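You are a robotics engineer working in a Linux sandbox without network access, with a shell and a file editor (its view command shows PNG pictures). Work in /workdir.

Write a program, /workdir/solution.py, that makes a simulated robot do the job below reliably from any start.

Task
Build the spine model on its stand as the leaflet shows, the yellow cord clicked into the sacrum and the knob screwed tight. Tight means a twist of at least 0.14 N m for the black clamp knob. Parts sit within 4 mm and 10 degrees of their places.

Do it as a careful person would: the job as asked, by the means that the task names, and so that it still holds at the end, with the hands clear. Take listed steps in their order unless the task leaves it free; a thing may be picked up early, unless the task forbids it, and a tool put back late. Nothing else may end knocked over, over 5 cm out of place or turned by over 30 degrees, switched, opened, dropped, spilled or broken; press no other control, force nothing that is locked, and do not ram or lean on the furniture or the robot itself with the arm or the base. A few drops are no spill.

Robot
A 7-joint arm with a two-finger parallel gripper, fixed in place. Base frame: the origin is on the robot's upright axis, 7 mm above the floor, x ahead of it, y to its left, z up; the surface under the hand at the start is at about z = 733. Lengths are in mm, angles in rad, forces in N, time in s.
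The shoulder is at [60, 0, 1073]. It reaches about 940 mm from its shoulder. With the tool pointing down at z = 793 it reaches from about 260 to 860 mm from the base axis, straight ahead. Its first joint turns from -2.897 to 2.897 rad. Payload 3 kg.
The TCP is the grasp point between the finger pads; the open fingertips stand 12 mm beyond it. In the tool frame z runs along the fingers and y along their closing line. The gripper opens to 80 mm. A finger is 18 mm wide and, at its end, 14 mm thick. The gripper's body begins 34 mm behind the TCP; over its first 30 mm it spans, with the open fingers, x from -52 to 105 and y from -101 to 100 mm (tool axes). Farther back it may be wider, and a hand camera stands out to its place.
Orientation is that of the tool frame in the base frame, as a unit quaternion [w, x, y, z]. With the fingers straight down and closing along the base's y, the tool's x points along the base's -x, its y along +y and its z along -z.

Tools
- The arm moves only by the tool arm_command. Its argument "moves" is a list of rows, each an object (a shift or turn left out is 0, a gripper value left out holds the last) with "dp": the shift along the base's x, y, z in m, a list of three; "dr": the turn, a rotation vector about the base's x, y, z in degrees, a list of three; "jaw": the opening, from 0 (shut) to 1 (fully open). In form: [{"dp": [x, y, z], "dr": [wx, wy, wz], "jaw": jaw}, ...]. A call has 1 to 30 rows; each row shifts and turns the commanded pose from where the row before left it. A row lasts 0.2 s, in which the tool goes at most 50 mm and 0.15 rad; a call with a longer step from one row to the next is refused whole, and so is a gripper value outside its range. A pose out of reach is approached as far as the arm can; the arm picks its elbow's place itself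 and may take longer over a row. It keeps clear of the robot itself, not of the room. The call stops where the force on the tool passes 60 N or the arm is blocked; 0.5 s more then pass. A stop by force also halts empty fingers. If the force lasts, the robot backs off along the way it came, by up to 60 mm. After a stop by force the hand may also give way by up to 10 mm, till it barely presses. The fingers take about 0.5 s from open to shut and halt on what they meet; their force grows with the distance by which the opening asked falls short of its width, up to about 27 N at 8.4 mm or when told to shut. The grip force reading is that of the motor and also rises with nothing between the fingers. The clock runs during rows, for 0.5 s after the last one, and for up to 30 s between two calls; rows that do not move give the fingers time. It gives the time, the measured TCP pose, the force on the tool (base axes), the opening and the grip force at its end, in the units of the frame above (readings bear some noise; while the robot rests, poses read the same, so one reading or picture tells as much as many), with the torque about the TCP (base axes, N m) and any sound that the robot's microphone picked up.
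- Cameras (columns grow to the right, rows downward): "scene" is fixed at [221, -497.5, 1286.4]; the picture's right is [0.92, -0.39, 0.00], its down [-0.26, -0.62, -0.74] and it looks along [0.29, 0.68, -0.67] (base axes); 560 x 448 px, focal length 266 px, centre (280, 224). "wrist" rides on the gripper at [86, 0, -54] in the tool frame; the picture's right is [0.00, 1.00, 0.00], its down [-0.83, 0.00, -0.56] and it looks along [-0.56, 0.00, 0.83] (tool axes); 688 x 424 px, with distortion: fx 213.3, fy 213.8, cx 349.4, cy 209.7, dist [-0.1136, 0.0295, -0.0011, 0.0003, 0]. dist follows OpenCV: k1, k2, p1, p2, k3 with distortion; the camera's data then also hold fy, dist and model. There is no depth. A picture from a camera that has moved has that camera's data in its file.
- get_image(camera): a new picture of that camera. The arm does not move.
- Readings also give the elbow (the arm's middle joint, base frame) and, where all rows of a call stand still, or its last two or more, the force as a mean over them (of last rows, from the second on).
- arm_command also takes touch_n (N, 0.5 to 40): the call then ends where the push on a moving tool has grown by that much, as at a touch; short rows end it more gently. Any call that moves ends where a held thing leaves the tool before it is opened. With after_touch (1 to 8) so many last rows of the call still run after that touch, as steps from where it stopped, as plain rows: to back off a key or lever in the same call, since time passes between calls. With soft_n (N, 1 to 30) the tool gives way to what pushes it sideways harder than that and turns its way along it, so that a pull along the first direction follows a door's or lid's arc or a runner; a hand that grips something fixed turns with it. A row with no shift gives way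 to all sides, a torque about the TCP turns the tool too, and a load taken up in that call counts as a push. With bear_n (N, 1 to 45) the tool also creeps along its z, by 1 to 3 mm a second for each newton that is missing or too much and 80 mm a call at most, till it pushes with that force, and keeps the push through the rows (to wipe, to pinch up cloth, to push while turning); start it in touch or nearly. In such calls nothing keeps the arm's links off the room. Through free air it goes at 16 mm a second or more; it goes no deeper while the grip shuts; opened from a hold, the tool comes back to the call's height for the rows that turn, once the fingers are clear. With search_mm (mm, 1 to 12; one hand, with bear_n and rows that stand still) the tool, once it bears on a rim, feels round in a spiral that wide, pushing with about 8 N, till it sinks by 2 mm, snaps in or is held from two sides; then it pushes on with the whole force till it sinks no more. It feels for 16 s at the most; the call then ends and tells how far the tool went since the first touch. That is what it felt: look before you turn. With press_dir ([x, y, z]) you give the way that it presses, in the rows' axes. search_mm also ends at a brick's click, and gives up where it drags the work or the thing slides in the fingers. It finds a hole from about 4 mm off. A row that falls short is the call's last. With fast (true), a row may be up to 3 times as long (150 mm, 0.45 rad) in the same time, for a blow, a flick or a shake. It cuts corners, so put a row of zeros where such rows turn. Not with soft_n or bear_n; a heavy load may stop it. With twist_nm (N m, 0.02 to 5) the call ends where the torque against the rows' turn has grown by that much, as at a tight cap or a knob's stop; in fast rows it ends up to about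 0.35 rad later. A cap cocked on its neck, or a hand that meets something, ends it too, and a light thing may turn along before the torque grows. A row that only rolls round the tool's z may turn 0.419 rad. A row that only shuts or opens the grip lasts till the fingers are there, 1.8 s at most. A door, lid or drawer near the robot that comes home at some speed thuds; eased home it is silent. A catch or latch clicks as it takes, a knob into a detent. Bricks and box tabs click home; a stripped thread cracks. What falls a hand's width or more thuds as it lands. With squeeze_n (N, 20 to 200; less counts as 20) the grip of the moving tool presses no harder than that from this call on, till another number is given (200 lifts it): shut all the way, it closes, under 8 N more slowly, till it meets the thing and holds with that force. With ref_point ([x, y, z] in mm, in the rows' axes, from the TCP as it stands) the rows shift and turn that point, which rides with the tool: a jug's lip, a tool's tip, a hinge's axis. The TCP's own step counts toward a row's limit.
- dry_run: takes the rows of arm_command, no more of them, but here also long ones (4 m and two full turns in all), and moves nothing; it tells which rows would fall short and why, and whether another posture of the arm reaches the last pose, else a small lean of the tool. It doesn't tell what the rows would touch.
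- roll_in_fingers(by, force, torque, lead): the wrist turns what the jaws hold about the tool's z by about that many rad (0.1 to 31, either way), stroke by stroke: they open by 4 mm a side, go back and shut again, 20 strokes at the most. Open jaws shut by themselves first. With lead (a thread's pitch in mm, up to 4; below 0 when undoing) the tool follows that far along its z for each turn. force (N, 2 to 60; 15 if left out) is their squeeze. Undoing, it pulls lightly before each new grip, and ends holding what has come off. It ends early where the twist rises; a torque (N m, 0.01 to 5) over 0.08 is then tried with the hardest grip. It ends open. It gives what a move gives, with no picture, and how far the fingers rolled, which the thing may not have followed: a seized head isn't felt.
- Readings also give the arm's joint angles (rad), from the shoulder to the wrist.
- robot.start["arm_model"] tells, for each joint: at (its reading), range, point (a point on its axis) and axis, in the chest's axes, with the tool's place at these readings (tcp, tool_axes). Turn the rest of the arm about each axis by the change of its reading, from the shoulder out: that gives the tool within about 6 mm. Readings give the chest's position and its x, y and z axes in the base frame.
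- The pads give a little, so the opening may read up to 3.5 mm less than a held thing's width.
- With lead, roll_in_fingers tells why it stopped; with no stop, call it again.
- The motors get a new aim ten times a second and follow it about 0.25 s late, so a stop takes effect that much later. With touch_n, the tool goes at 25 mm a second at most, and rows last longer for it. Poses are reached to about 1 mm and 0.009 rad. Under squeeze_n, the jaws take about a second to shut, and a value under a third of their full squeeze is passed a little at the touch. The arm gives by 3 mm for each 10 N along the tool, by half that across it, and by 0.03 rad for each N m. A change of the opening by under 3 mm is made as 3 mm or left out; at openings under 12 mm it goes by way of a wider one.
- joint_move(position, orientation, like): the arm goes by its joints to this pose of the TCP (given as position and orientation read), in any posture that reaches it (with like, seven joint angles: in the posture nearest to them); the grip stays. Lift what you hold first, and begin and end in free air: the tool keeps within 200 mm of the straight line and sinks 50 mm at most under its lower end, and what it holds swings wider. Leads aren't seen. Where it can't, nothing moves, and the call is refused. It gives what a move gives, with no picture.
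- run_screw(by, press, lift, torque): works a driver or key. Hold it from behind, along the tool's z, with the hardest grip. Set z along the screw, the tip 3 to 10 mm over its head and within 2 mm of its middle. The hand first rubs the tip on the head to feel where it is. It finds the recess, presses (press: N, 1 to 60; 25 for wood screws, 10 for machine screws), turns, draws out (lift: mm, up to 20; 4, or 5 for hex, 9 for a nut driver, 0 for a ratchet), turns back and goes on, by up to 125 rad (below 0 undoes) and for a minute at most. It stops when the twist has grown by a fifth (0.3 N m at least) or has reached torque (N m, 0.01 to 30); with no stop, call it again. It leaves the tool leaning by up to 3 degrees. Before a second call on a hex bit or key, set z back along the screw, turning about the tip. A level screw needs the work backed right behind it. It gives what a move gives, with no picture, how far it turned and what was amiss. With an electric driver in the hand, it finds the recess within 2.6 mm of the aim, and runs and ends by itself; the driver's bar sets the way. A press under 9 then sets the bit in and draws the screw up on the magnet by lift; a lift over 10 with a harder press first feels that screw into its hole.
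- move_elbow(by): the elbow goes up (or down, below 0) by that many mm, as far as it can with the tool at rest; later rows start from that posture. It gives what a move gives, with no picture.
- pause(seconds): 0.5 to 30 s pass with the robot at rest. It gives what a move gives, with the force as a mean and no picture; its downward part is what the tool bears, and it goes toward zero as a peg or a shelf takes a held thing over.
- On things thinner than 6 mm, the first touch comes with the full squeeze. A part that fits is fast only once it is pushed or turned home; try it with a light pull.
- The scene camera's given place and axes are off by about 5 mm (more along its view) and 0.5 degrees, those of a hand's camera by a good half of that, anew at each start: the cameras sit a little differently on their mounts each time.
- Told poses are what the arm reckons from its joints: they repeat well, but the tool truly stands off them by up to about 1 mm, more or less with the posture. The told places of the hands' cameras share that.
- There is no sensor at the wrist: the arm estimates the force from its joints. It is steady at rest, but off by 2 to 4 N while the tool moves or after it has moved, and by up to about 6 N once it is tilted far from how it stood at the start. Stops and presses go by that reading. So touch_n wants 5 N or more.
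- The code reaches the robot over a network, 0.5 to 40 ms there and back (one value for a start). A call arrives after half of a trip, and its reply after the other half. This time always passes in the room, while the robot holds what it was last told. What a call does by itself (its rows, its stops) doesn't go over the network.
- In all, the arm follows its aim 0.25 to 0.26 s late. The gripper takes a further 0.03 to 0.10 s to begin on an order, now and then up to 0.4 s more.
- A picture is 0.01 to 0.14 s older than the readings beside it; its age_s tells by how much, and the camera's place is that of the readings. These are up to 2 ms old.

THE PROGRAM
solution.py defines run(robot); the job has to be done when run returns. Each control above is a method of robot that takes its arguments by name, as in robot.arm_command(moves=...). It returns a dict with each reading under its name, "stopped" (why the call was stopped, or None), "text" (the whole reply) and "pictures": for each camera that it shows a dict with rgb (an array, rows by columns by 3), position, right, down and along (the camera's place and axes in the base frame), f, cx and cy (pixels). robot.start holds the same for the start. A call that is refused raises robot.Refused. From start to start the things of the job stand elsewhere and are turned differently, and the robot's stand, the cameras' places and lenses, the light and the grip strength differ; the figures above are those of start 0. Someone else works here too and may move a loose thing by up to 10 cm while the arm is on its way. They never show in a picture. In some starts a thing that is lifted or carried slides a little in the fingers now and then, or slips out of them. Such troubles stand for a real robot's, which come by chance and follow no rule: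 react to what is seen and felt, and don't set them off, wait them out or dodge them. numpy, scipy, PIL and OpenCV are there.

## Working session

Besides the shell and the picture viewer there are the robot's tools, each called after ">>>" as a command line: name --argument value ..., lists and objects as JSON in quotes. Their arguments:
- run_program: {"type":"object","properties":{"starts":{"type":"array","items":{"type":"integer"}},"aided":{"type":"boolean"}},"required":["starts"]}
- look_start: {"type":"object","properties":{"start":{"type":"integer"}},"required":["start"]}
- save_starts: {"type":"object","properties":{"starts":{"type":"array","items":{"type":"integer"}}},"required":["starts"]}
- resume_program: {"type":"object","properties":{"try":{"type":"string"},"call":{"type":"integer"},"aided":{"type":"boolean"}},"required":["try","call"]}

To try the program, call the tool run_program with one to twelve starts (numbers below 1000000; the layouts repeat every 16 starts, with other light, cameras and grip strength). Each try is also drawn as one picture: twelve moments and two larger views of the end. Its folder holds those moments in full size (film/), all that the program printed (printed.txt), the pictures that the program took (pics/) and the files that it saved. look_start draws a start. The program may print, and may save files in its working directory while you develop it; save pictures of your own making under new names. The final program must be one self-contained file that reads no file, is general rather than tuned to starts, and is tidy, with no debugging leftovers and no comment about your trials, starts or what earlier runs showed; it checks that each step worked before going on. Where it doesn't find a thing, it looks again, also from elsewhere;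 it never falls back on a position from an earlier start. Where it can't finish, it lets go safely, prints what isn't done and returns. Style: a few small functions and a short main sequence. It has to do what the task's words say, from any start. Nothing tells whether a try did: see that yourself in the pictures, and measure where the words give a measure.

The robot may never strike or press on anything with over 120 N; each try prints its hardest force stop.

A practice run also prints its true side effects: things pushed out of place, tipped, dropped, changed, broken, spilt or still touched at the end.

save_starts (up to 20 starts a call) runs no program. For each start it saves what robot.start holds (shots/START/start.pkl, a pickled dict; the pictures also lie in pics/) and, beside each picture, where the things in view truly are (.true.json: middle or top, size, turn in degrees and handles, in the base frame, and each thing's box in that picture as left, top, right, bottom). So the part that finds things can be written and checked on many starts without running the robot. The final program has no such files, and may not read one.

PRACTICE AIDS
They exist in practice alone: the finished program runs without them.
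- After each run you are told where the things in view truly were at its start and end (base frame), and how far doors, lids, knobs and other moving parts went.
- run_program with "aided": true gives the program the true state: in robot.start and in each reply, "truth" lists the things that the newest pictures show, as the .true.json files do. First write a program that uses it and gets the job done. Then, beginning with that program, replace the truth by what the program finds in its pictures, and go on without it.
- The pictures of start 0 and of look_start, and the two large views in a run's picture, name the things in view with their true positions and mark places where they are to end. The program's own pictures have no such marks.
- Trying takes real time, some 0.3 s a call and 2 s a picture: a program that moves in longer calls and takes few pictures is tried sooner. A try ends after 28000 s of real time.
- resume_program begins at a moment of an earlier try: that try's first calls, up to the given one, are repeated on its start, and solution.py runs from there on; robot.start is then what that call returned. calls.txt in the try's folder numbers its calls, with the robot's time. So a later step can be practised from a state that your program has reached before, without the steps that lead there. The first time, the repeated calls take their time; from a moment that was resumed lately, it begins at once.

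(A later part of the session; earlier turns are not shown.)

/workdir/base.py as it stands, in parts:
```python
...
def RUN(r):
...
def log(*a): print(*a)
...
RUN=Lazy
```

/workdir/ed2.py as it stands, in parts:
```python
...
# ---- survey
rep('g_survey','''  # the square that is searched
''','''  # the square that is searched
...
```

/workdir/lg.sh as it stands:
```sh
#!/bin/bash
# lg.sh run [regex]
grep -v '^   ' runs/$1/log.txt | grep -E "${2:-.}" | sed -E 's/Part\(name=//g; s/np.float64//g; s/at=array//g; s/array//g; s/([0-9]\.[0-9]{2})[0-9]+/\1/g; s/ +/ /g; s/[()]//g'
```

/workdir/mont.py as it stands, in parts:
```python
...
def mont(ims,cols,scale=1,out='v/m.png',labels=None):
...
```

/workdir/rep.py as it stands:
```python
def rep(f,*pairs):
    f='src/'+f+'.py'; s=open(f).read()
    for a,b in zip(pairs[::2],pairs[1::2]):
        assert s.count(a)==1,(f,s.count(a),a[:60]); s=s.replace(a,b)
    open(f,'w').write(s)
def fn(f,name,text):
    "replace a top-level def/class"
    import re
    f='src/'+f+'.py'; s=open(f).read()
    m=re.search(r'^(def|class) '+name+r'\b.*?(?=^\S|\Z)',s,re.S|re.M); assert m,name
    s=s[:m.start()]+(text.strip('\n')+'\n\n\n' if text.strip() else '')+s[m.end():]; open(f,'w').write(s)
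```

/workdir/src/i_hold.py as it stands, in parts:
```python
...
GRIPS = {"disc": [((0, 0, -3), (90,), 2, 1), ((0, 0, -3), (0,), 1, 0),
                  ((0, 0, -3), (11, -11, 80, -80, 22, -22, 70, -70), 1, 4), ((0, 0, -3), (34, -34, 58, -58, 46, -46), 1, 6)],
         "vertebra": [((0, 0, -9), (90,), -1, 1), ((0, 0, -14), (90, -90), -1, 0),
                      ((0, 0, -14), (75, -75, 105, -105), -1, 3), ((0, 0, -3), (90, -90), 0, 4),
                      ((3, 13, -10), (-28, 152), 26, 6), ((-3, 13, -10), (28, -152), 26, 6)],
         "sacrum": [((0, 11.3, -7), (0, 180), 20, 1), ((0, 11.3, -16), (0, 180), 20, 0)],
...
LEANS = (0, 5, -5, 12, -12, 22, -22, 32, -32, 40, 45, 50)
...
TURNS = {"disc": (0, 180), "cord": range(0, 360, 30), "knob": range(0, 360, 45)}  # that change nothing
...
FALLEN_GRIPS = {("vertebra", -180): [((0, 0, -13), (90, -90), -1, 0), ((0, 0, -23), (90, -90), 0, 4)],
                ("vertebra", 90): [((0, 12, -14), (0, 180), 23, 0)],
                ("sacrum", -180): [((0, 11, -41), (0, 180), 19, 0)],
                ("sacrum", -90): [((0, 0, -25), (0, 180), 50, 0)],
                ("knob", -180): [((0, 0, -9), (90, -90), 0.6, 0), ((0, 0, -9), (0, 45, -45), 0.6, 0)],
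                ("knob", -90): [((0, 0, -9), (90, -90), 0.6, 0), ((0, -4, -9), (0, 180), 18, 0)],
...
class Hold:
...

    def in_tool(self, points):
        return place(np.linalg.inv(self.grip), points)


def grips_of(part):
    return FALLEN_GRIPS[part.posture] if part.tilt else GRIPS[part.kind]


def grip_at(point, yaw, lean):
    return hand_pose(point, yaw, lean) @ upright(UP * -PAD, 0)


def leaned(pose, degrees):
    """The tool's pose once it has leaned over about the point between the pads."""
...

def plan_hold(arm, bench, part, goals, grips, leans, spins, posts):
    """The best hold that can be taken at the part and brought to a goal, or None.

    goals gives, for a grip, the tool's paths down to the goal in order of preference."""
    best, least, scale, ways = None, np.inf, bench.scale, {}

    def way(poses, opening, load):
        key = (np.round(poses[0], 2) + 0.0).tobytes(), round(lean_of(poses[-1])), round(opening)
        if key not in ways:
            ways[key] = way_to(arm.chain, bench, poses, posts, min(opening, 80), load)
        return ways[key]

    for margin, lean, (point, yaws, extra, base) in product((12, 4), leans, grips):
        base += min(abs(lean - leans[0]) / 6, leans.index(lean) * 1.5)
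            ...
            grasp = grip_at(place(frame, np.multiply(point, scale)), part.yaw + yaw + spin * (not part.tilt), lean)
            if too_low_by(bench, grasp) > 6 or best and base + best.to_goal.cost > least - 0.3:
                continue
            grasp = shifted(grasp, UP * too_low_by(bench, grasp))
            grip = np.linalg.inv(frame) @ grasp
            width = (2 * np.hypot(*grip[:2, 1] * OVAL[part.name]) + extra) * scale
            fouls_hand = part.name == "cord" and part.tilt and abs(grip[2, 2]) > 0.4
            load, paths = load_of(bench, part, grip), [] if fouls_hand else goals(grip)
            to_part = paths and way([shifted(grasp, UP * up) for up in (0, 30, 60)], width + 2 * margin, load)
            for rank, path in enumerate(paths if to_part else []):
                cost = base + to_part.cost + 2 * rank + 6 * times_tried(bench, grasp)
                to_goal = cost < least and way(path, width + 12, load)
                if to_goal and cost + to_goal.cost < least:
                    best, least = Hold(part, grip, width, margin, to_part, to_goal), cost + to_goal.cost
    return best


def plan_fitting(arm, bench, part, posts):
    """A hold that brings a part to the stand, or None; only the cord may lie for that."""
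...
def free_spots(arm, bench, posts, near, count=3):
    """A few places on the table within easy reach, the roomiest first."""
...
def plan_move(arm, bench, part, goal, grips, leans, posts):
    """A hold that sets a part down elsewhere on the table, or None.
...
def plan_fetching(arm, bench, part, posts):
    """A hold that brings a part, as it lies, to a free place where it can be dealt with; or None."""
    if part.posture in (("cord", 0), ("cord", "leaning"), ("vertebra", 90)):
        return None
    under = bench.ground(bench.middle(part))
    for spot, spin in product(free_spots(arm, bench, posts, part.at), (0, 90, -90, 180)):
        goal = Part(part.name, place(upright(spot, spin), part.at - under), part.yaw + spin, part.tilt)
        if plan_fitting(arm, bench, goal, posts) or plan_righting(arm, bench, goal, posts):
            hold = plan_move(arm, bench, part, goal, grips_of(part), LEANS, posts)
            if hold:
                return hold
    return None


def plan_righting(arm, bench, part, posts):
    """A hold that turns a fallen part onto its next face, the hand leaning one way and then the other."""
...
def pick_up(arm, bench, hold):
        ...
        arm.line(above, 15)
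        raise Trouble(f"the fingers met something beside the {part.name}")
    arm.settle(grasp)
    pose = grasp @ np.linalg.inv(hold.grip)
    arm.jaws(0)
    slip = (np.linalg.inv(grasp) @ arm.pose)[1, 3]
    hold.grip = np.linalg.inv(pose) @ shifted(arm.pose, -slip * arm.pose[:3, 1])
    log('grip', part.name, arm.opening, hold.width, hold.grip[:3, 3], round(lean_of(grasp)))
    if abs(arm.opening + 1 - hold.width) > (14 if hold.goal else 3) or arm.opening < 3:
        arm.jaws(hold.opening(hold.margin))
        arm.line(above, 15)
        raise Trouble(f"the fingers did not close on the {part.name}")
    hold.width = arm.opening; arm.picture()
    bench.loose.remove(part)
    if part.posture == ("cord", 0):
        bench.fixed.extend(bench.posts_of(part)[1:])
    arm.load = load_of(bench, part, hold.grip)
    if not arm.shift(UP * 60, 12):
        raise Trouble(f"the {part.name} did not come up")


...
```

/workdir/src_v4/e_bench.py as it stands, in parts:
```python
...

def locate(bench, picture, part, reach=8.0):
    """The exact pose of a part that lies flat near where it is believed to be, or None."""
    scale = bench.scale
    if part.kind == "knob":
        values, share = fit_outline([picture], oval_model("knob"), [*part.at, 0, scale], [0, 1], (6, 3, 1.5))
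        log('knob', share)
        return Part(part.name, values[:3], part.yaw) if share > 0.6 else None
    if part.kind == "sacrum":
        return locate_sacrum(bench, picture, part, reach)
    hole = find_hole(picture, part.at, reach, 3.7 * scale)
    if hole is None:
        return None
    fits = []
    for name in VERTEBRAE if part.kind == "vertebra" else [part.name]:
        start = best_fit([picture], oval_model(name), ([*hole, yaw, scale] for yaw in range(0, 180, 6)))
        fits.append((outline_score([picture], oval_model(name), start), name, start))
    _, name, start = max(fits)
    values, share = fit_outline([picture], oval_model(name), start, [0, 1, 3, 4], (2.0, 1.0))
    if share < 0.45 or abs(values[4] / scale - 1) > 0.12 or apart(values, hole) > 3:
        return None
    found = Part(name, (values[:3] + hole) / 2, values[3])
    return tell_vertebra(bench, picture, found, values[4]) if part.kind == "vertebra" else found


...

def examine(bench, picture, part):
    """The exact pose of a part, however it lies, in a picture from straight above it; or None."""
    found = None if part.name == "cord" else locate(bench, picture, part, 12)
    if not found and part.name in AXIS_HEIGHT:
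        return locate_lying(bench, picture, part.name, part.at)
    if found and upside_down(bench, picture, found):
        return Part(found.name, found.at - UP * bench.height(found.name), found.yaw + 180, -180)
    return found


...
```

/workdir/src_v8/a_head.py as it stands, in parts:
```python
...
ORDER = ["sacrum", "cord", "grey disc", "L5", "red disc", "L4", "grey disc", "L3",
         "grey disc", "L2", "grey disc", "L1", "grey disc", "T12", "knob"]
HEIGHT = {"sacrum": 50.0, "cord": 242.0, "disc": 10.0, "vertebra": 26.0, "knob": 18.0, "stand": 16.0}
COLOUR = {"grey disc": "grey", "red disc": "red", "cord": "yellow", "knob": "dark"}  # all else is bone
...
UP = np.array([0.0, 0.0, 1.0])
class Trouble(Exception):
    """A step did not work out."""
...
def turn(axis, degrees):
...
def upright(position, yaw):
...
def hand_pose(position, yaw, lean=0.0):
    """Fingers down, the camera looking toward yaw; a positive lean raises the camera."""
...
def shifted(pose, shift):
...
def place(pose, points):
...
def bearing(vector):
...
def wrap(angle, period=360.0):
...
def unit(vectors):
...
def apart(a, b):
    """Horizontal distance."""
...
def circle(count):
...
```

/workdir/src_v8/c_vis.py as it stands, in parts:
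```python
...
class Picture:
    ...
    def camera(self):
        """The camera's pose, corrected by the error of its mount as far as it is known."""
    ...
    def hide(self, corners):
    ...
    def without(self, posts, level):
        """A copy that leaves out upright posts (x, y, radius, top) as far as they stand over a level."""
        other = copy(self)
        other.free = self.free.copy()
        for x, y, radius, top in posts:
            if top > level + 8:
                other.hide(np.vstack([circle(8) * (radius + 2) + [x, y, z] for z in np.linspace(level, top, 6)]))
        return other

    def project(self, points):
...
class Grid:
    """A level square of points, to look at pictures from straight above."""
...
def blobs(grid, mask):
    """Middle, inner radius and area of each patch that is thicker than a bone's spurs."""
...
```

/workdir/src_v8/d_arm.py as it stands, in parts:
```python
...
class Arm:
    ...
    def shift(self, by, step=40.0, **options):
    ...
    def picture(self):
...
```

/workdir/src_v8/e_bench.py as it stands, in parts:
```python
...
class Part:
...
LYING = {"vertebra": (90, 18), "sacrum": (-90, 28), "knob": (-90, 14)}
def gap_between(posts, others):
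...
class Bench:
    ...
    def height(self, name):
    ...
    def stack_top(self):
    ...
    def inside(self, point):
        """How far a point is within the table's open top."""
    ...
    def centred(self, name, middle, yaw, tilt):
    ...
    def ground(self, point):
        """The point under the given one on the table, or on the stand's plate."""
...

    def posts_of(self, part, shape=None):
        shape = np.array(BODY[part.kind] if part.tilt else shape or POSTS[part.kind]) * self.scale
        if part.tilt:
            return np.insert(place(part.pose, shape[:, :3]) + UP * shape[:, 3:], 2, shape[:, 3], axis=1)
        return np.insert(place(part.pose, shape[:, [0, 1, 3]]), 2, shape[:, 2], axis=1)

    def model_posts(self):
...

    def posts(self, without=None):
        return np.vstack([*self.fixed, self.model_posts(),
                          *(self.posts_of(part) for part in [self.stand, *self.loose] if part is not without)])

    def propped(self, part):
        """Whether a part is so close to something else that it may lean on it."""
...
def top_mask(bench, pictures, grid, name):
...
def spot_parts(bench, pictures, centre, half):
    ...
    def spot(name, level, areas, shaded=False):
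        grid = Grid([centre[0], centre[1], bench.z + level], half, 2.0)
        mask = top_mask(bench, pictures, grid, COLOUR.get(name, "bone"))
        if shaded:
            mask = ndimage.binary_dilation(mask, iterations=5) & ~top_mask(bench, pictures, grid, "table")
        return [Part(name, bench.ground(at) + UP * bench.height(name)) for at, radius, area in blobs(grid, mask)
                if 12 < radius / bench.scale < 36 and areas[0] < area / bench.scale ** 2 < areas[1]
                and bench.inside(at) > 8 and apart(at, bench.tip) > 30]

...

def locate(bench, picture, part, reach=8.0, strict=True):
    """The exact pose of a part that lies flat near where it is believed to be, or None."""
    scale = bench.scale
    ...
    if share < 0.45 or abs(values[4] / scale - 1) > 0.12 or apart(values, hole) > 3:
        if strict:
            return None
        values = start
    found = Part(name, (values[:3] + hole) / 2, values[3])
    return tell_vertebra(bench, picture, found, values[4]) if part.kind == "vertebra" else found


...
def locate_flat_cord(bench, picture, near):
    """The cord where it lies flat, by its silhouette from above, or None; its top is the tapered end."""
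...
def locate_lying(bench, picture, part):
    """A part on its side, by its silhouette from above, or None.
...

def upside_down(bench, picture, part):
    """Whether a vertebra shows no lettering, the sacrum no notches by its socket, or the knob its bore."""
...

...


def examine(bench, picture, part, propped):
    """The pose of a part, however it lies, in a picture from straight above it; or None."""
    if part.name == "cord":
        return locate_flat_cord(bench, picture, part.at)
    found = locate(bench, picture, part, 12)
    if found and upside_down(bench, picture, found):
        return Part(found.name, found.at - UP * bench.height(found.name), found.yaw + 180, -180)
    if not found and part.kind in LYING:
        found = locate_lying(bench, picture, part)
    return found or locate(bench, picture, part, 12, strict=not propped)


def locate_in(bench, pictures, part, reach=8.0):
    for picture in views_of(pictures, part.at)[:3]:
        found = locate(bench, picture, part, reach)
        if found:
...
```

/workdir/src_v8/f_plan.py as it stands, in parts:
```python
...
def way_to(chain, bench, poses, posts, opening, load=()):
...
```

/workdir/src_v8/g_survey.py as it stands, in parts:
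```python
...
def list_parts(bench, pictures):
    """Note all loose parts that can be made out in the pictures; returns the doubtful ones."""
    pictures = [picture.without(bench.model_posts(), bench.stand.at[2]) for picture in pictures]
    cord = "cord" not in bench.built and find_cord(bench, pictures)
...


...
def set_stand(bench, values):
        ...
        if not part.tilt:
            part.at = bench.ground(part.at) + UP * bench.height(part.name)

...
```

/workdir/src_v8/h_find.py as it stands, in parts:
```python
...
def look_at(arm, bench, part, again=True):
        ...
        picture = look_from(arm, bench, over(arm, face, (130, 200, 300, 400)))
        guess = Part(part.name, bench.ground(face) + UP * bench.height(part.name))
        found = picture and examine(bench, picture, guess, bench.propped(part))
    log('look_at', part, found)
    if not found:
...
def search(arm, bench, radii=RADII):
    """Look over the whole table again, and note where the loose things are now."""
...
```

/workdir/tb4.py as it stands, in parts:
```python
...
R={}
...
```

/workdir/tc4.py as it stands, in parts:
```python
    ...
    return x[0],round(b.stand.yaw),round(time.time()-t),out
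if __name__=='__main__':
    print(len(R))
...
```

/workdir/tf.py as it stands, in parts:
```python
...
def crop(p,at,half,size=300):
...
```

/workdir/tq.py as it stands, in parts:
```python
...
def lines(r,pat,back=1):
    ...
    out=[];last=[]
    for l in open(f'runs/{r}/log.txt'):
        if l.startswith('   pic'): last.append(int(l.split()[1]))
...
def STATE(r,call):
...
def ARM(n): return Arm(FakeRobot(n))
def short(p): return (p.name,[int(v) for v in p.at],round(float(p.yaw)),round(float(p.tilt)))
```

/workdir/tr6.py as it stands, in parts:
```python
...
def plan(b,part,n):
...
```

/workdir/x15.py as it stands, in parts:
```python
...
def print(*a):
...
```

```bash
cd /workdir && ./lg.sh 046_start104 '^(look_at|lying|parts|STEP|TROUBLE)' | sed -n '/L2 slipped/,$p' | head -14 | cut -c1-220; cat > tc6.py <<'E'
from tq import *
ims=[]
for r,pat,idx in (('046_start104',"^look_at Part.name='vertebra'",(0,1)),('046_start108',"^look_at Part.name='(vertebra|T12)'",(-1,)),('033_start9',"^look_at Part.name='(vertebra|L1)'",(1,))):
    X=lines(r,pat); P=RUN(r)
    for i in idx:
        k=X[i][0][0]; at=np.array(eval(re.findall(r'array\((\[.*?\])',X[i][1])[0])); print(r,k,at,P[k].camera[:3,3]); ims.append(crop(P[k],at,130,400))
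mont(ims,4)
E
python3 tc6.py
```

```text
TROUBLE the L2 slipped out of the fingers
STEP 9 call 684
parts ['T12', 'L1', 'grey', 'grey', 'knob'] ['vertebra', [687.2 , 36.53, 768.2 ], yaw=0.0, tilt=0.0, 'vertebra', [238.3, 193.3, 768.2], yaw=0.0, tilt=0.0]
parts ['T12', 'L1', 'grey', 'grey', 'knob'] ['vertebra', [686.82, 36.12, 768.2 ], yaw=0.0, tilt=0.0]
parts ['T12', 'T12', 'L1', 'grey', 'grey', 'knob'] []
look_at 'T12', [636.63, 254.88, 768.2 ], yaw=160.66, tilt=0.0 'T12', [637.03, 256.09, 768.2 ], yaw=160.74, tilt=0.0
lying T12 86.34 49.93 -403 -124
look_at 'T12', [679.34, 34.64, 768.2 ], yaw=20.48, tilt=0.0 None
parts ['T12', 'T12', 'L1', 'grey', 'grey', 'knob'] ['vertebra', [1120. , -564. , 768.2], yaw=0.0, tilt=0.0]
look_at 'T12', [636.57, 254.21, 768.2 ], yaw=162.59, tilt=0.0 'T12', [637. , 255.97, 768.2 ], yaw=160.29, tilt=0.0
lying T12 26.03 114.29 -518 -92
look_at 'T12', [677.74, 34.65, 768.2 ], yaw=24.17, tilt=0.0 None
look_at 'L1', [453.42, 452.04, 768.2 ], yaw=51.25, tilt=0.0 'L1', [453.22, 453.35, 768.2 ], yaw=52.80, tilt=0.0
parts ['T12', 'L1', 'grey', 'grey', 'knob'] ['vertebra', [1051.65, 27.29, 768.2 ], yaw=0.0, tilt=0.0, 'vertebra', [688. , 34.8, 768.2], yaw=0.0, tilt=0.0]
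046_start104 235 [686.25  33.5  768.2 ] [688.28  36.79 892.36]
046_start104 258 [1121.07 -581.07  768.2 ] [ 323.41  459.97 1196.37]
046_start108 256 [620.52  42.21 763.93] [618.68  45.55 893.89]
033_start9 76 [470.61 504.26 753.46] [463.2  510.81 889.6 ]
```

View /workdir/v/m.png

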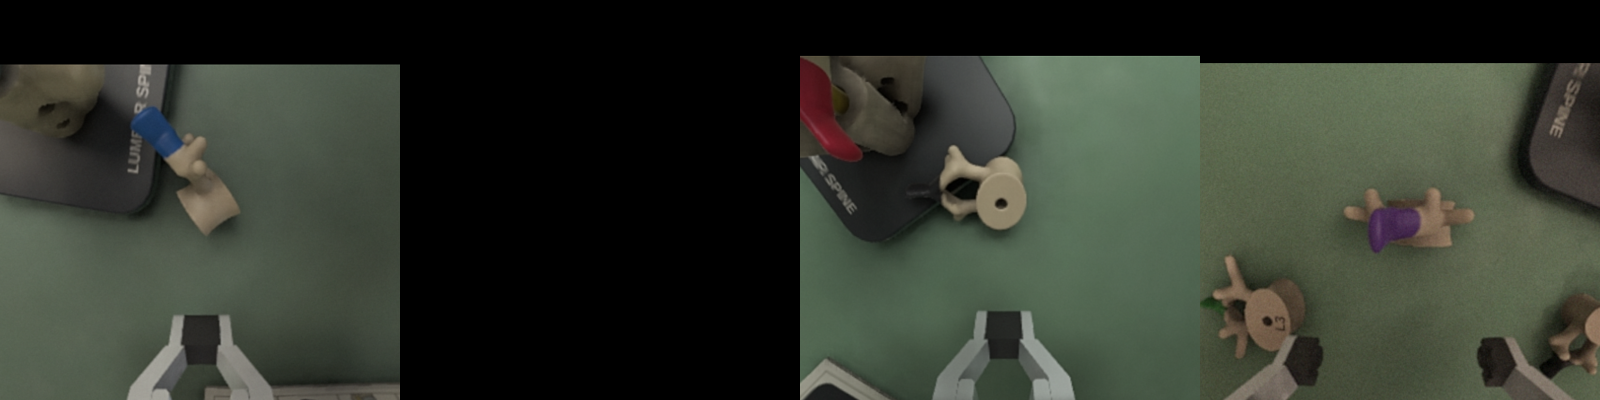

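```bash
cd /workdir && cat > e4.py <<'E'
from rep import *
rep('c_vis','''            if top > level + 8:
                other.hide(np.vstack([circle(8) * (radius + 2) + [x, y, z] for z in np.linspace(level, top, 6)]))
''','''            if top > level + 8:
                levels = np.linspace(level, min(top, self.camera[2, 3] - 30), 6)
                other.hide(np.vstack([circle(8) * (radius + 2) + [x, y, z] for z in levels]))
''')
rep('e_bench','''    def posts(self, without=None):
''','''    def without_model(self, picture):
        """A copy of a picture that leaves out the rod and what is on it."""
        foot = replace(self, built=self.built[:1])
        return picture.without(foot.model_posts(), self.stand.at[2]).without(self.model_posts(), foot.stack_top())

    def posts(self, without=None):
''',
'''def upside_down(bench''','''def locate_anyhow(bench, picture, part):
    """A part that leans in some unknown way, by the thickest spot of its colour, with y along it; or None."""
    grid = Grid(bench.ground(part.at) + UP * (5 + bench.height(part.name) / 2), 90, 1.0)
    mask = ndimage.binary_opening(top_mask(bench, [picture], grid, COLOUR.get(part.name, "bone")), iterations=2)
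    for middle, radius, _ in blobs(grid, mask):
        if apart(middle, part.at) < 30 and radius < 36 and bench.inside(middle) > 8:
            points = grid.points[mask & (np.linalg.norm(grid.points - middle, axis=-1) < 45)] - middle
            axis = np.linalg.eigh(points.T @ points)[1][:, 2]
            return bench.centred(part.name, middle, bearing(axis * (points @ axis).mean()) - 90, 10)
    return None


def upside_down(bench''')
fn('e_bench','examine','''
def examine(bench, picture, part, propped):
    """The pose of a part, however it lies, in a picture from straight above it; or None."""
    if part.name == "cord":
        return locate_flat_cord(bench, picture, part.at)
    found, rough = locate(bench, picture, part, 12), locate_anyhow(bench, bench.without_model(picture), part)
    if rough and not found:
        part = bench.standing(part.name, bench.middle(rough))
        found = locate(bench, picture, part, 12)
    if found and upside_down(bench, picture, found):
        return Part(found.name, found.at - UP * bench.height(found.name), found.yaw + 180, -180)
    if not found and part.kind in LYING:
        found = locate_lying(bench, bench.without_model(picture), part)
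    return found or locate(bench, picture, part, 12, strict=not propped) or rough
''')
rep('e_bench','''    def posts_of(self, part, shape=None):
''','''    def standing(self, name, point):
        return Part(name, self.ground(point) + UP * self.height(name))

    def posts_of(self, part, shape=None):
''','''        return [Part(name, bench.ground(at) + UP * bench.height(name)) for at''','''        return [bench.standing(name, at) for at''')
rep('h_find','''        guess = Part(part.name, bench.ground(face) + UP * bench.height(part.name))
        found = picture and examine(bench, picture, guess, bench.propped(part))
''','''        found = picture and examine(bench, picture, bench.standing(part.name, face), bench.propped(part))
''')
rep('g_survey','''[picture.without(bench.model_posts(), bench.stand.at[2]) for picture in pictures]''','''[bench.without_model(picture) for picture in pictures]''',
'''            part.at = bench.ground(part.at) + UP * bench.height(part.name)''','''            part.at = bench.standing(part.name, part.at).at''')
fn('i_hold','grips_of','''
def grips_of(part):
    """The grips for a part as it lies; at a pinch, a fallen one is taken across its middle in any way."""
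    if not part.tilt:
        return GRIPS[part.kind]
    middle = 0, 11 * (part.name == "sacrum"), -HEIGHT[part.kind] / 2
    anyhow = [(middle, (slant + 90, slant - 90), 8 + 2 * middle[1], 8 + abs(slant) / 10) for slant in range(-80, 81, 20)]
    return FALLEN_GRIPS.get(part.posture, []) + anyhow * (part.name != "cord")
''')
rep('i_hold','''    if part.posture in (("cord", 0), ("cord", "leaning"), ("vertebra", 90)):''','''    if part.posture in (("cord", 0), ("cord", "leaning")):''',
'''        if plan_fitting(arm, bench, goal, posts) or plan_righting(arm, bench, goal, posts):''','''        if part.tilt % 90 or plan_fitting(arm, bench, goal, posts) or plan_righting(arm, bench, goal, posts):''',
'''    if abs(arm.opening + 1 - hold.width) > (14 if hold.goal else 3) or arm.opening < 3:''','''    if abs(arm.opening + 1 - hold.width) > hold.slack() or arm.opening < 3:''',
'''    def in_tool(self, points):''','''    def slack(self):
        """By how much the width may be off: little to fit a part, more to turn it over, and any just to move it."""
        return 3 if not self.goal else 80 if self.goal.tilt == self.part.tilt != 0 else 14

    def in_tool(self, points):''')
E
python3 e4.py; cat t3.py t6.py | cut -c1-220
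```

```text
from tz8 import *
for r,n in (('030_start94',5),('033_start9',3),('034_start0',9),('034_start9',5)):
    P=RUN(r); b=B(r)
    for ks,l in lines(r,'^lying (L1|T12|vert)')[:n]:
        p=P[ks[0]]; T=min((t for t in p.truth if 'vert' in t['name']),key=lambda t:apart(t['centre'],p.camera[:3,3]))
        f=locate_lying(b,p,Part('vertebra',p.camera[:3,3])); print(r,int(p.camera[2,3]-b.z),int(T['centre'][2]-b.z),T['tilt'],f and ((b.middle(f)-[*T['centre'][:2],b.z]).round(),round(wrap(f.yaw-T['yaw']))))
from tz8 import *
for r in sorted(glob.glob('runs/02[678]*')+glob.glob('runs/032*')):
    r=r[5:]; P=RUN(r); b=B(r); out=[]
    for (ks,l) in lines(r,'^lying (cord|knob|sacrum)')[:6]:
        p=P[ks[0]]; n=l.split()[1]; T=tr(p,n)
        f=locate_flat_cord(b,p,p.camera[:3,3]) if n=='cord' else locate_lying(b,p,Part(n,p.camera[:3,3])); print(r,n,np.array([float(v) for v in l.split()[2:]]),np.array(L[-1][1+(n!='cord'):]),T and T[0][1:],f and T and 
r='032_start5'; P=RUN(r); ks=lines(r,'^parts',6)[-1][0]; mont([crop(P[k],[355,-92,758],90) for k in ks[:4]],4)
```

```bash
cd /workdir && cat > tc7.py <<'E'
from tq import *
import base; base.log=lambda *a:None
from multiprocessing import Pool
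OLD={}; exec(''.join(open(f).read() for f in sorted(glob.glob('src_v8/*.py'))),OLD); OLD['log']=lambda *a:None
def cases(r):
    call=None;k=None
    for l in open(f'runs/{r}/log.txt'):
        if l.startswith('STEP'): call=int(l.split()[-1])
        elif l.startswith('   pic'): k=int(l.split()[1])
        elif l.startswith('look_at') and call and "'cord'" not in l and (l.strip().endswith('None') or not l.strip().endswith('tilt=0.0)')):
            yield call,k,re.search("name='(.*?)'",l)[1]
def one(r):
    out=[]
    try: P=RUN(r); C=list(cases(r))
    except Exception as e: return []
    seen={}
    for call,k,name in C:
        try: b=STATE(r,call); p=P[k]
        except Exception as e: continue
        if not p.truth or p.camera[2,3]>b.z+330: continue
        g=b.standing(name,p.camera[:3,3]); T=min(p.truth,key=lambda t:apart(t['centre'],g.at))
        key=T['name'],tuple(np.round(np.array(T['centre'])/3)); seen[key]=seen.get(key,0)+1
        if seen[key]>2: continue
        b.loose=[q for q in b.loose if apart(b.middle(q),g.at)>30]; pr=b.propped(g)
        o=OLD['examine'](b,p,g,pr); n=examine(b,p,g,pr); a=locate_anyhow(b,b.without_model(p),g)
        d=lambda f: f and (round(f.tilt),(b.middle(f)-T['centre']).round().astype(int).tolist(),round(wrap(f.yaw-T['yaw'])))
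        out.append((r,k,name,T['name'][:9],T['tilt'],int(apart(T['centre'],g.at)),d(o),d(n),d(a)))
    return out
if __name__=='__main__':
    N=0
    with Pool(2) as pool:
        for out in pool.imap(one,[r[5:] for g in sys.argv[1:] for r in sorted(glob.glob('runs/'+g+'*'))]):
            for x in out:
                N+=1; o,n=x[-3:-1]
                if not n or not o or o[0]!=n[0] or np.abs(np.subtract(o[1],n[1])).max()>1 or abs(wrap(o[2]-n[2]))>3 or not x[-1]: print(*x,flush=True)
    print(N)
E
time python3 tc7.py 02[4-9] 03 04
```

```text
multiprocessing.pool.RemoteTraceback: 
"""
Traceback (most recent call last):
  File "/workdir/tc7.py", line 24, in one
    b.loose=[q for q in b.loose if apart(b.middle(q),g.at)>30]; pr=b.propped(g)
                                         ~~~~~~~~^^^
  File "<string>", line 632, in middle
  File "<string>", line 612, in length
  File "<string>", line 609, in height
KeyError: 'holder'
"""

The above exception was the direct cause of the following exception:

Traceback (most recent call last):
  File "/workdir/tc7.py", line 32, in <module>
    for out in pool.imap(one,[r[5:] for g in sys.argv[1:] for r in sorted(glob.glob('runs/'+g+'*'))]):
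               ~~~~~~~~~^^^^^^^^^^^^^^^^^^^^^^^^^^^^^^^^^^^^^^^^^^^^^^^^^^^^^^^^^^^^^^^^^^^^^^^^^^^^^
KeyError: 'holder'

real	0m0.591s
user	0m0.855s
sys	0m0.093s
```

```bash
cd /workdir && sed -i "s/for q in b.loose if apart/for q in b.loose if q.name!='holder' and apart/" tc7.py && time python3 tc7.py 02[4-9] 03 04 2>&1 | tail -60
```

```text
028_start13 99 L4 orange ti 176 4 None (-180, [23, -1, -1], 0) (10, [24, -1, 4], 178)
028_start13 111 L4 orange ti 0 6 None (0, [22, 2, -3], 0) (10, [22, 2, 2], -5)
028_start13 138 L3 green tip 176 130 None None None
028_start5 76 L4 orange ti 176 7 None (-180, [23, 9, 0], -1) (10, [24, 10, 5], 179)
028_start5 88 L4 orange ti 0 2 None (0, [-3, -23, -3], 0) (10, [-3, -25, 2], 1)
028_start5 115 L3 red tippe 0 158 None None None
029_start82 231 knob yellow sp 0 299 None (10, [262, -131, -141], -97) (10, [262, -131, -141], -97)
029_start82 274 knob yellow sp 0 298 None (10, [265, -128, -141], -103) (10, [265, -128, -141], -103)
029_start84 142 knob black cla 0 11 None (0, [-1, 0, 1], -100) (10, [2, 0, 6], -74)
029_start84 190 knob blue tipp 0 371 None (10, [96, -332, -188], -168) (10, [96, -332, -188], -168)
029_start84 197 knob blue tipp 0 372 None None None
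029_start86 79 L3 green tip 0 80 (90, [-11, -26, 3], -91) (90, [-11, -26, 3], -91) None
029_start90 98 L2 blue tipp 0 48 None None None
029_start95 84 grey disc grey spin 0 70 None None None
030_start94 36 vertebra purple ti 90 20 (90, [-24, -8, -11], -2) (90, [-22, -11, -11], -173) (10, [-24, -12, -11], 98)
030_start94 74 vertebra purple ti 90 19 (90, [-15, -18, -11], 2) (10, [-15, -20, -11], 98) (10, [-15, -20, -11], 98)
032_start0 121 L4 orange ti 0 170 None None None
032_start5 60 L5 red tippe 0 65 (90, [16, -10, 3], 140) (90, [16, -10, 3], 140) None
032_start5 92 L4 black tip 0 178 None None None
033_start9 15 sacrum model sac 0 41 None None None
033_start9 89 T12 purple ti 90 45 (90, [-14, -16, -11], 174) (90, [-12, -17, -11], 0) (10, [-15, -16, -11], -97)
033_start9 94 T12 purple ti 176 25 None (-180, [-24, 5, 0], 0) (10, [-25, 4, 5], -177)
033_start9 105 L1 purple ti 90 69 (90, [-8, 1, -21], 89) (90, [-8, 1, -21], 89) None
034_start0 40 L1 purple ti 90 8 (90, [2, 0, 5], 0) (90, [2, 0, 5], 0) None
034_start0 41 L1 purple ti 90 8 (90, [1, 0, 5], 0) (90, [1, 0, 5], 0) None
034_start0 73 vertebra purple ti 0 50 None (0, [8, 23, -1], 0) (10, [5, 21, 4], 8)
034_start0 106 T12 black tip 90 7 (90, [-1, 0, 6], -4) (90, [-1, 0, 6], -4) None
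034_start0 120 T12 black tip 90 13 (90, [-4, 4, 6], 0) (90, [-4, 4, 6], 0) None
034_start9 44 L1 purple ti 0 39 None (0, [21, 8, -2], -1) (10, [20, 7, 3], 2)
034_start9 76 T12 black tip 90 5 (0, [-2, 3, -26], -15) (0, [-2, 3, -26], -15) None
034_start9 77 T12 black tip 90 9 (-180, [-2, 2, -26], -38) (-180, [-2, 2, -26], -38) None
034_start9 81 T12 black tip 90 59 (90, [-6, -6, -55], -108) (90, [-6, -6, -55], -108) None
034_start9 82 T12 black tip 90 59 None None None
034_start9 101 vertebra black tip 90 59 None None None
034_start9 125 vertebra black tip 89 59 (90, [102, -14, -30], 70) (90, [102, -14, -30], 70) None
034_start9 173 vertebra black tip 87 59 (90, [5, -6, -55], -108) (90, [5, -6, -55], -108) None
034_start9 174 vertebra black tip 87 59 None None None
034_start9 239 vertebra green tip 0 45 None None None
034_start9 240 vertebra black tip 91 60 None None None
034_start9 241 vertebra black tip 92 60 (90, [-4, -5, -54], -136) (90, [-4, -5, -54], -136) None
034_start9 242 vertebra black tip 92 60 None None None
034_start9 243 vertebra black tip 91 60 (90, [1, -3, -31], -151) (90, [1, -3, -31], -151) None
034_start9 244 vertebra black tip 92 60 None None None
034_start9 266 vertebra black tip 90 60 None None None
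034_start9 267 vertebra black tip 91 60 (90, [1, 5, -54], -149) (90, [1, 5, -54], -149) None
034_start9 268 vertebra black tip 90 60 None None None
034_start9 295 vertebra black tip 89 60 None None None
034_start9 314 vertebra black tip 70 40 (90, [66, -58, -38], -117) (90, [66, -58, -38], -117) None
034_start9 314 vertebra black tip 70 40 (90, [66, -58, -38], -117) (90, [66, -58, -38], -117) None
035_start96 48 L5 red tippe 0 29 None None None
045_start100 46 L2 blue tipp 0 40 None (0, [-8, -22, -3], 1) (10, [-6, -22, 2], 4)
045_start99 83 grey disc grey spin 0 73 None None None
046_start104 203 T12 blue tipp 90 14 None (10, [-4, -2, -13], 84) (10, [-4, -2, -13], 84)
046_start104 212 T12 blue tipp 90 15 None (10, [-5, -3, -13], 85) (10, [-5, -3, -13], 85)
046_start106 80 vertebra red tippe 90 11 (90, [3, 0, 5], 1) (90, [3, 0, 5], 1) None
046_start106 81 vertebra red tippe 90 1 (0, [-9, -1, -25], 6) (0, [-9, -1, -25], 6) None
046_start108 196 T12 black tip 150 26 None (-180, [-12, 22, -7], -6) (10, [-13, 20, -2], 158)
046_start110 86 grey disc grey spin 0 80 None None None
046_start114 61 red disc red spina 0 101 None None None
235
real	0m30.145s
user	0m56.850s
sys	0m1.113s
```

```bash
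cd /workdir && cat > e5.py <<'E'
from rep import *
rep('e_bench','def locate(bench, picture, part, reach=8.0, strict=True):','def locate(bench, picture, part, reach=8.0):',
'''        if strict:
            return None
        values = start
''','''        return None
''','def examine(bench, picture, part, propped):','def examine(bench, picture, part):',
'''    return found or locate(bench, picture, part, 12, strict=not propped) or rough''','''    return found or rough''',
'''        if apart(middle, part.at) < 30 and radius < 36 and bench.inside(middle) > 8:
''','''        fenced_off = bench.inside(middle) < 8 or any(apart(middle, post) < post[2] - 20 for post in bench.fixed)
        if apart(middle, part.at) < 30 and radius < 36 and not fenced_off:
''')
rep('h_find',', bench.propped(part))\n    log',')\n    log')
E
python3 e5.py; sed -i 's/n=examine(b,p,g,pr)/n=examine(b,p,g)/' tc7.py; python3 tc7.py 02[4-9] 03[0-3] 034_start0 04 | grep -v 'None None None' | awk '{print}' | cut -c1-130 | grep -E "knob|disc|start106|start104|sacrum"
cat > tc8.py <<'E'
from tr6 import *
base.log=lambda *a:None
for r,call,k,n in (('046_start104',858,212,104),('046_start108',None,256,108),('030_start94',None,74,94)):
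    call=call or max(int(f.split('state')[-1][:-4]) for f in glob.glob(f'runs/{r}/state*.pkl'))
    b=STATE(r,call); p=RUN(r)[k]; g=b.standing('T12',p.camera[:3,3]); b.loose=[q for q in b.loose if apart(b.middle(q),g.at)>40]; f=examine(b,p,g); print(r,short(f)); b.loose.append(f); b.tried=[]; plan(b,f,n)
E
python3 tc8.py
```

```text
024_start15 354 knob red spina 0 337 None (10, [144, -283, -91], 62) (10, [144, -283, -91], 62)
024_start15 362 knob red spina 0 339 None (10, [144, -283, -91], 57) (10, [144, -283, -91], 57)
024_start7 154 knob black cla 0 9 None (0, [-1, 0, 0], 171) (10, [3, 1, 5], -120)
027_start5 45 sacrum model sac 90 5 (-90, [0, -1, 0], -179) (-90, [-2, -2, 0], -180) (10, [-11, -7, 2], -82)
027_start5 99 sacrum model sac 90 0 (-90, [-3, -2, 0], -179) (-90, [0, 0, 0], -178) (10, [-11, -7, 2], -81)
028_start0 35 sacrum model sac 90 27 (-90, [4, -3, 2], -180) (-90, [4, -3, 2], -180) None
028_start0 164 knob black cla 180 1 None (10, [1, 1, 7], 178) (10, [1, 1, 7], 178)
028_start0 180 knob black cla 87 2 (-90, [2, -3, 3], -2) (-90, [2, -3, 3], -6) (10, [2, 4, 3], 85)
028_start13 46 sacrum model sac 90 6 (-90, [-2, 1, 0], -179) (-90, [-1, -1, 0], -179) (10, [25, -19, 2], 111)
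029_start84 142 knob black cla 0 11 None (0, [-1, 0, 1], -100) (10, [2, 0, 6], -74)
046_start104 203 T12 blue tipp 90 14 None (10, [-4, -2, -13], 84) (10, [-4, -2, -13], 84)
046_start104 212 T12 blue tipp 90 15 None (10, [-5, -3, -13], 85) (10, [-5, -3, -13], 85)
046_start106 80 vertebra red tippe 90 11 (90, [3, 0, 5], 1) (90, [3, 0, 5], 1) None
046_start106 81 vertebra red tippe 90 1 (0, [-9, -1, -25], 6) (0, [-9, -1, -25], 6) None
046_start104 ('T12', [662, 22, 773], -57, 10)
   plan_fitting 0.0s None
   plan_righting 0.0s None
   plan_fetching 0.3s (12, 45, array([ 0.  ,  1.3 , -5.33]), 0, 0, np.float64(1.0), np.float64(0.2), ('T12', [698, 111, 773], -57, 10))
046_start108 ('T12', [621, 43, 738], 400, -180)
   plan_fitting 0.0s None
   plan_righting 13.7s None
   plan_fetching 140.4s None
030_start94 ('T12', [351, 539, 776], -32, 10)
   plan_fitting 0.0s None
   plan_righting 0.0s None
   plan_fetching 0.3s (12, 51, array([ 0.  ,  1.3 , -5.97]), 0, 0, np.float64(0.0), np.float64(0.0), ('T12', [321, 537, 776], -32, 10))
```

```bash
cd /workdir && cat > tc9.py <<'E'
from tr6 import *
base.log=lambda *a:None
r,k,n='046_start108',256,108
call=max(int(f.split('state')[-1][:-4]) for f in glob.glob(f'runs/{r}/state*.pkl'))
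b=STATE(r,call); p=RUN(r)[k]; g=b.standing('T12',p.camera[:3,3]); b.loose=[q for q in b.loose if apart(b.middle(q),g.at)>40]; f=examine(b,p,g); a=ARM(n)
print(b.z,b.stand,[short(q) for q in b.loose],b.middle(f),place(np.linalg.inv(b.stand.pose),b.middle(f)))
for up in (0,6,12):
  for op in (52,70):
    for lean in (-32,0,22,40,50,65):
        ok=[y for y in range(-170,181,20) if way_to(a.chain,b,[shifted(grip_at(b.middle(f)+UP*up,f.yaw+y,lean),UP*u) for u in (0,30,60)],b.posts(),op)]
        if ok: print(up,op,lean,ok)
P=RUN('046_start106'); mont([crop(P[k],[*P[81].camera[:2,3],760],70) for k in (80,81,82)],3)
E
python3 tc9.py; ./lg.sh 046_start106 '^(look_at|lying|grip|STEP|TROUBLE|down|letters)' | sed -n '/L5 slipped/,$p' | head -14 | cut -c1-180
```

```text
738.6812613125796 Part(name='stand', at=array([640.68, -63.  , 754.22]), yaw=np.float64(351.76293346898484), tilt=0.0) [('knob', [581, -282, 756], 0, 0)] [621.29  43.86 751.31] [-34.5  102.98  -2.91]
0 52 -32 [-150, -130, -110]
0 52 40 [30, 50, 70]
0 52 50 [30, 50, 70]
0 52 65 [30, 50, 70]
0 70 -32 [-150, -130, -110]
0 70 40 [30, 50, 70]
0 70 50 [30, 50, 70]
0 70 65 [30, 50, 70]
6 52 -32 [-170, -150, -130, -110]
6 52 40 [10, 30, 50, 70]
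6 52 50 [10, 30, 50, 70]
6 52 65 [10, 30, 50, 70]
6 70 -32 [-150, -130, -110]
6 70 40 [30, 50, 70]
6 70 50 [30, 50, 70]
6 70 65 [30, 50, 70]
12 52 -32 [-170, -150, -130, -110, -90, -70]
12 52 40 [10, 30, 50, 70, 90, 110, 130]
12 52 50 [-10, 10, 30, 50, 70, 90, 110, 130]
12 52 65 [10, 30, 50, 70, 90]
12 70 -32 [-170, -150, -130, -110, -90, -70]
12 70 40 [10, 30, 50, 70, 90, 110, 130]
12 70 50 [-10, 10, 30, 50, 70, 90, 110, 130]
12 70 65 [10, 30, 50, 70, 90]
TROUBLE the L5 slipped out of the fingers
STEP 3 call 253
lying vertebra 9.28 95.50 -445 -333
look_at 'vertebra', [624.76, 563.43, 766.48], yaw=0.0, tilt=0.0 'vertebra', [636.68, 555.56, 783.98], yaw=364.0, tilt=90
lying vertebra 7.29 84.39 -524 -384
look_at 'vertebra', [636.68, 555.56, 783.98], yaw=364.0, tilt=90 'vertebra', [634.28, 555.59, 783.98], yaw=363.5, tilt=90
grip vertebra 14.0 21.55 [ -0.39 18.32 -13.12] -5
down 'vertebra', [422.26, 579.91, 780.72], yaw=148.0, tilt=45
letters 0.77
look_at 'vertebra', [422.26, 579.91, 780.72], yaw=148.0, tilt=45 'L5', [418.95, 580.65, 766.48], yaw=153.88, tilt=0.0
grip L5 48.4 49.84 [ 0. 0.2 -1.08] 0
STEP 4 call 376
look_at 'red disc', [668.35, 17.67, 751.49], yaw=3.48, tilt=0.0 'red disc', [669.4 , 19.26, 751.49], yaw=6.17, tilt=0.0
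grip red disc 43.4 44.41 [0. 0.24 4.61] 0
```

View /workdir/v/m.png

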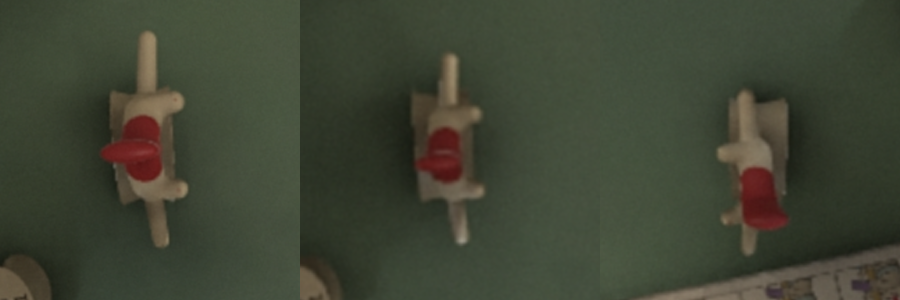

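```bash
cd /workdir && cat > td1.py <<'E'
from tr6 import *
base.log=lambda *a:None
r,k,n='046_start108',256,108
call=max(int(f.split('state')[-1][:-4]) for f in glob.glob(f'runs/{r}/state*.pkl'))
b=STATE(r,call); p=RUN(r)[k]; g=b.standing('T12',p.camera[:3,3]); b.loose=[q for q in b.loose if apart(b.middle(q),g.at)>40]; f=examine(b,p,g); a=ARM(n); b.tried=[]
posts=b.posts(); under=b.ground(b.middle(f)); print(under,grips_of(f))
for spot,spin in product(free_spots(a,b,posts,f.at)[:1],(0,90,-90,180)):
    goal = Part(f.name, place(upright(spot, spin), f.at - under), f.yaw + spin, f.tilt); t=time.time()
    h=plan_righting(a,b,goal,posts); t1=time.time(); m=plan_move(a,b,f,goal,grips_of(f),LEANS,posts); print(spot,spin,bool(h),round(t1-t,1),bool(m),round(time.time()-t1,1))
E
python3 td1.py
```

```text
[621.29  43.86 738.68] [((0, 0, -13), (90, -90), -1, 0), ((0, 0, -23), (90, -90), 0, 4), ((0, 0, -13.0), (10, -170), 8, 16.0), ((0, 0, -13.0), (30, -150), 8, 14.0), ((0, 0, -13.0), (50, -130), 8, 12.0), ((0, 0, -13.0), (70, -110), 8, 10.0), ((0, 0, -13.0), (90, -90), 8, 8.0), ((0, 0, -13.0), (110, -70), 8, 10.0), ((0, 0, -13.0), (130, -50), 8, 12.0), ((0, 0, -13.0), (150, -30), 8, 14.0), ((0, 0, -13.0), (170, -10), 8, 16.0)]
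[588.49 151.49 738.68] 0 True 1.5 False 11.2
[588.49 151.49 738.68] 90 True 2.0 False 11.1
[588.49 151.49 738.68] -90 True 1.6 False 10.6
[588.49 151.49 738.68] 180 True 3.9 False 10.2
```

```bash
cd /workdir && cat > e6.py <<'E'
from rep import *
rep('i_hold','''    best, least, scale, ways = None, np.inf, bench.scale, {}
''','''    best, least, scale, ways, lifts = None, np.inf, bench.scale, {}, lifts_of(bench, part)
''','''way([shifted(grasp, UP * up) for up in (0, 30, 60)], width''','''way([shifted(grasp, lift) for lift in lifts], width''',
'''def plan_hold(''','''def lifts_of(bench, part):
    """The shifts by which a part comes free: straight up, and then out from under the model's arches."""
    too_near = max(25 - gap_between(bench.posts_of(part), bench.model_posts()), 0)
    return 0 * UP, UP * 30, UP * 60 + too_near * unit((bench.middle(part) - bench.tip) * [1, 1, 0])


def plan_hold(''',
'''    if not arm.shift(UP * 60, 12):
        raise Trouble(f"the {part.name} did not come up")''','''    if not all(arm.shift((end - start)[:3, 3], 12) for start, end in ((grasp, near), (near, above))):
        raise Trouble(f"the {part.name} did not come up")''')
E
python3 e6.py; python3 tc8.py
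```

```text
046_start104 ('T12', [662, 22, 773], -57, 10)
   plan_fitting 0.0s None
   plan_righting 0.0s None
   plan_fetching 0.3s (12, 45, array([ 0.  ,  1.3 , -5.33]), 0, 0, np.float64(1.0), np.float64(0.2), ('T12', [698, 111, 773], -57, 10))
046_start108 ('T12', [621, 43, 738], 400, -180)
   plan_fitting 0.0s None
   plan_righting 1.2s (4, 40, array([  0.  ,  -4.3 , -28.48]), -35, 85, np.float64(3.5), np.float64(1.7), ('T12', [591, 140, 798], 196, -60))
   plan_fetching 1.9s (12, 40, array([  0.  ,  -0.65, -29.81]), -5, -5, np.float64(2.7), np.float64(0.0), ('T12', [588, 151, 738], 400, -180))
030_start94 ('T12', [351, 539, 776], -32, 10)
   plan_fitting 0.0s None
   plan_righting 0.0s None
   plan_fetching 0.3s (12, 51, array([ 0.  ,  1.3 , -5.97]), 0, 0, np.float64(0.0), np.float64(0.0), ('T12', [321, 537, 776], -32, 10))
```

```bash
cd /workdir && cat > td2.py <<'E'
from tq import *
import base; base.log=lambda *a:None
from multiprocessing import Pool
from tb4 import R
def make(seed):
    rng=np.random.default_rng(seed); lay=seed%16; b=STATE(*R[lay]); a=ARM(lay); i=rng.integers(2,14); b.fixed=list(b.fixed); b.tried=[]; b.socket_offset=np.array([0,28,50])*b.scale
    for name in ORDER[:i+1]:
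        p=max([p for p in b.loose if p.name==name],key=lambda p:np.hypot(*p.at[:2])); b.loose.remove(p)
        if name=='cord': b.fixed.extend(b.posts_of(p)[1:])
    b.built=ORDER[:i]; foot=replace(b,built=b.built[:1]).model_posts()
    while True:
        at=b.stand.at+turn('z',rng.uniform(0,360))@[rng.uniform(35,125),0,0]; tilt=rng.choice([0,0,10] if 'disc' in name else [0,-180,90,10])
        q=b.centred(name,b.ground(at)+UP*(b.height(name)/2+5*(tilt in (10,90))),rng.uniform(0,360),tilt)
        if gap_between(b.posts_of(q),foot)>-4 and gap_between(b.posts_of(q),np.vstack([*b.fixed,*(b.posts_of(p) for p in b.loose)]))>0 and b.inside(at)>30: break
    b.loose.append(q); return a,b,q
def one(seed):
    a,b,q=make(seed); t=time.time(); posts=b.posts(without=q); spot=free_spots(a,b,posts,q.at)[0]
    h=plan_hold(a,b,q,lambda g:[[hand_pose(spot+UP*150,0)]],grips_of(q),LEANS,(0,) if q.tilt else TURNS.get(q.kind,(0,)),posts)
    return seed,seed%16,len(b.built),q.name,q.tilt,place(np.linalg.inv(b.stand.pose),b.middle(q)).round(),round(wrap(q.yaw-b.stand.yaw)),round(apart(b.middle(q),a.chain.shoulder)-apart(b.tip,a.chain.shoulder)),round(time.time()-t),bool(h)
if __name__=='__main__':
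    n=0
    with Pool(2) as pool:
        for r in pool.imap(one,eval(sys.argv[1])):
            n+=r[-1]
            if not r[-1]: print(*r,flush=True)
    print(n)
E
time python3 td2.py "range(128)"
```

```text
multiprocessing.pool.RemoteTraceback: 
"""
Traceback (most recent call last):
  File "/workdir/td2.py", line 17, in one
    a,b,q=make(seed); t=time.time(); posts=b.posts(without=q); spot=free_spots(a,b,posts,q.at)[0]
          ~~~~^^^^^^
  File "/workdir/td2.py", line 6, in make
    rng=np.random.default_rng(seed); lay=seed%16; b=STATE(*R[lay]); a=ARM(lay); i=rng.integers(2,14); b.fixed=list(b.fixed); b.tried=[]; b.socket_offset=np.array([0,28,50])*b.scale
                                                           ~^^^^^
KeyError: 2
"""

The above exception was the direct cause of the following exception:

Traceback (most recent call last):
  File "/workdir/td2.py", line 23, in <module>
    for r in pool.imap(one,eval(sys.argv[1])):
             ~~~~~~~~~^^^^^^^^^^^^^^^^^^^^^^^
KeyError: 2

real	0m1.553s
user	0m2.899s
sys	0m0.052s
```

```bash
cd /workdir && sed -i 's/lay=seed%16;/lay=sorted(R)[seed%len(R)];/; s/return seed,seed%16,/return seed,sorted(R)[seed%len(R)],/' td2.py && time python3 td2.py "range(128)"
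```

```text
16 4 8 grey disc 10 [-35. 101.  -6.] 160 107 2 False
18 6 12 grey disc 0 [-86.   2. -11.] 37 77 3 False
25 14 8 grey disc 0 [ 45. -30.   5.] 98 41 3 False
28 3 9 L2 10 [59. 86.  2.] 109 73 2 False
32 7 12 grey disc 0 [-20.  66.   5.] 17 -57 4 False
37 13 3 L5 10 [-75.  -5.   2.] 92 -8 2 False
38 14 4 red disc 0 [ 56.  83. -11.] -166 71 3 False
44 6 10 grey disc 0 [ 15. -70. -11.] 178 22 3 False
54 3 5 L4 -180 [-47.  60.  13.] 143 70 3 False
64 14 8 grey disc 0 [  4. -42.   5.] -169 -1 3 False
65 0 4 red disc 0 [20. 66.  5.] -31 -66 4 False
67 3 11 L1 -180 [-65.  49.  13.] -156 65 3 False
68 4 7 L3 0 [10. 97. -3.] -78 90 1 False
70 6 9 L2 -180 [ 0. 64. 13.] 177 -26 2 False
76 13 8 grey disc 10 [42. 87. -6.] -31 91 2 False
85 9 10 grey disc 0 [-55.  54.   5.] 138 -43 4 False
87 11 9 L2 90 [-2. 62. 17.] 162 -17 2 False
93 3 13 T12 10 [ 29. -71.   2.] -107 -75 2 False
96 6 11 L1 90 [-5. 84.  2.] 6 -28 2 False
98 9 6 grey disc 0 [24. 66.  5.] 22 36 3 False
99 10 13 T12 90 [11. 80.  2.] -132 -80 2 False
103 14 8 grey disc 0 [  4. -44.   5.] -156 -1 3 False
106 3 8 grey disc 0 [-64. 104. -11.] -157 118 4 False
118 1 6 grey disc 10 [-21.  56.  10.] -149 60 2 False
122 6 12 grey disc 10 [-21. -66.  -6.] -95 50 2 False
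127 12 8 grey disc 0 [ 7. 62.  5.] -24 12 3 False
102
real	1m12.204s
user	2m19.410s
sys	0m0.374s
```

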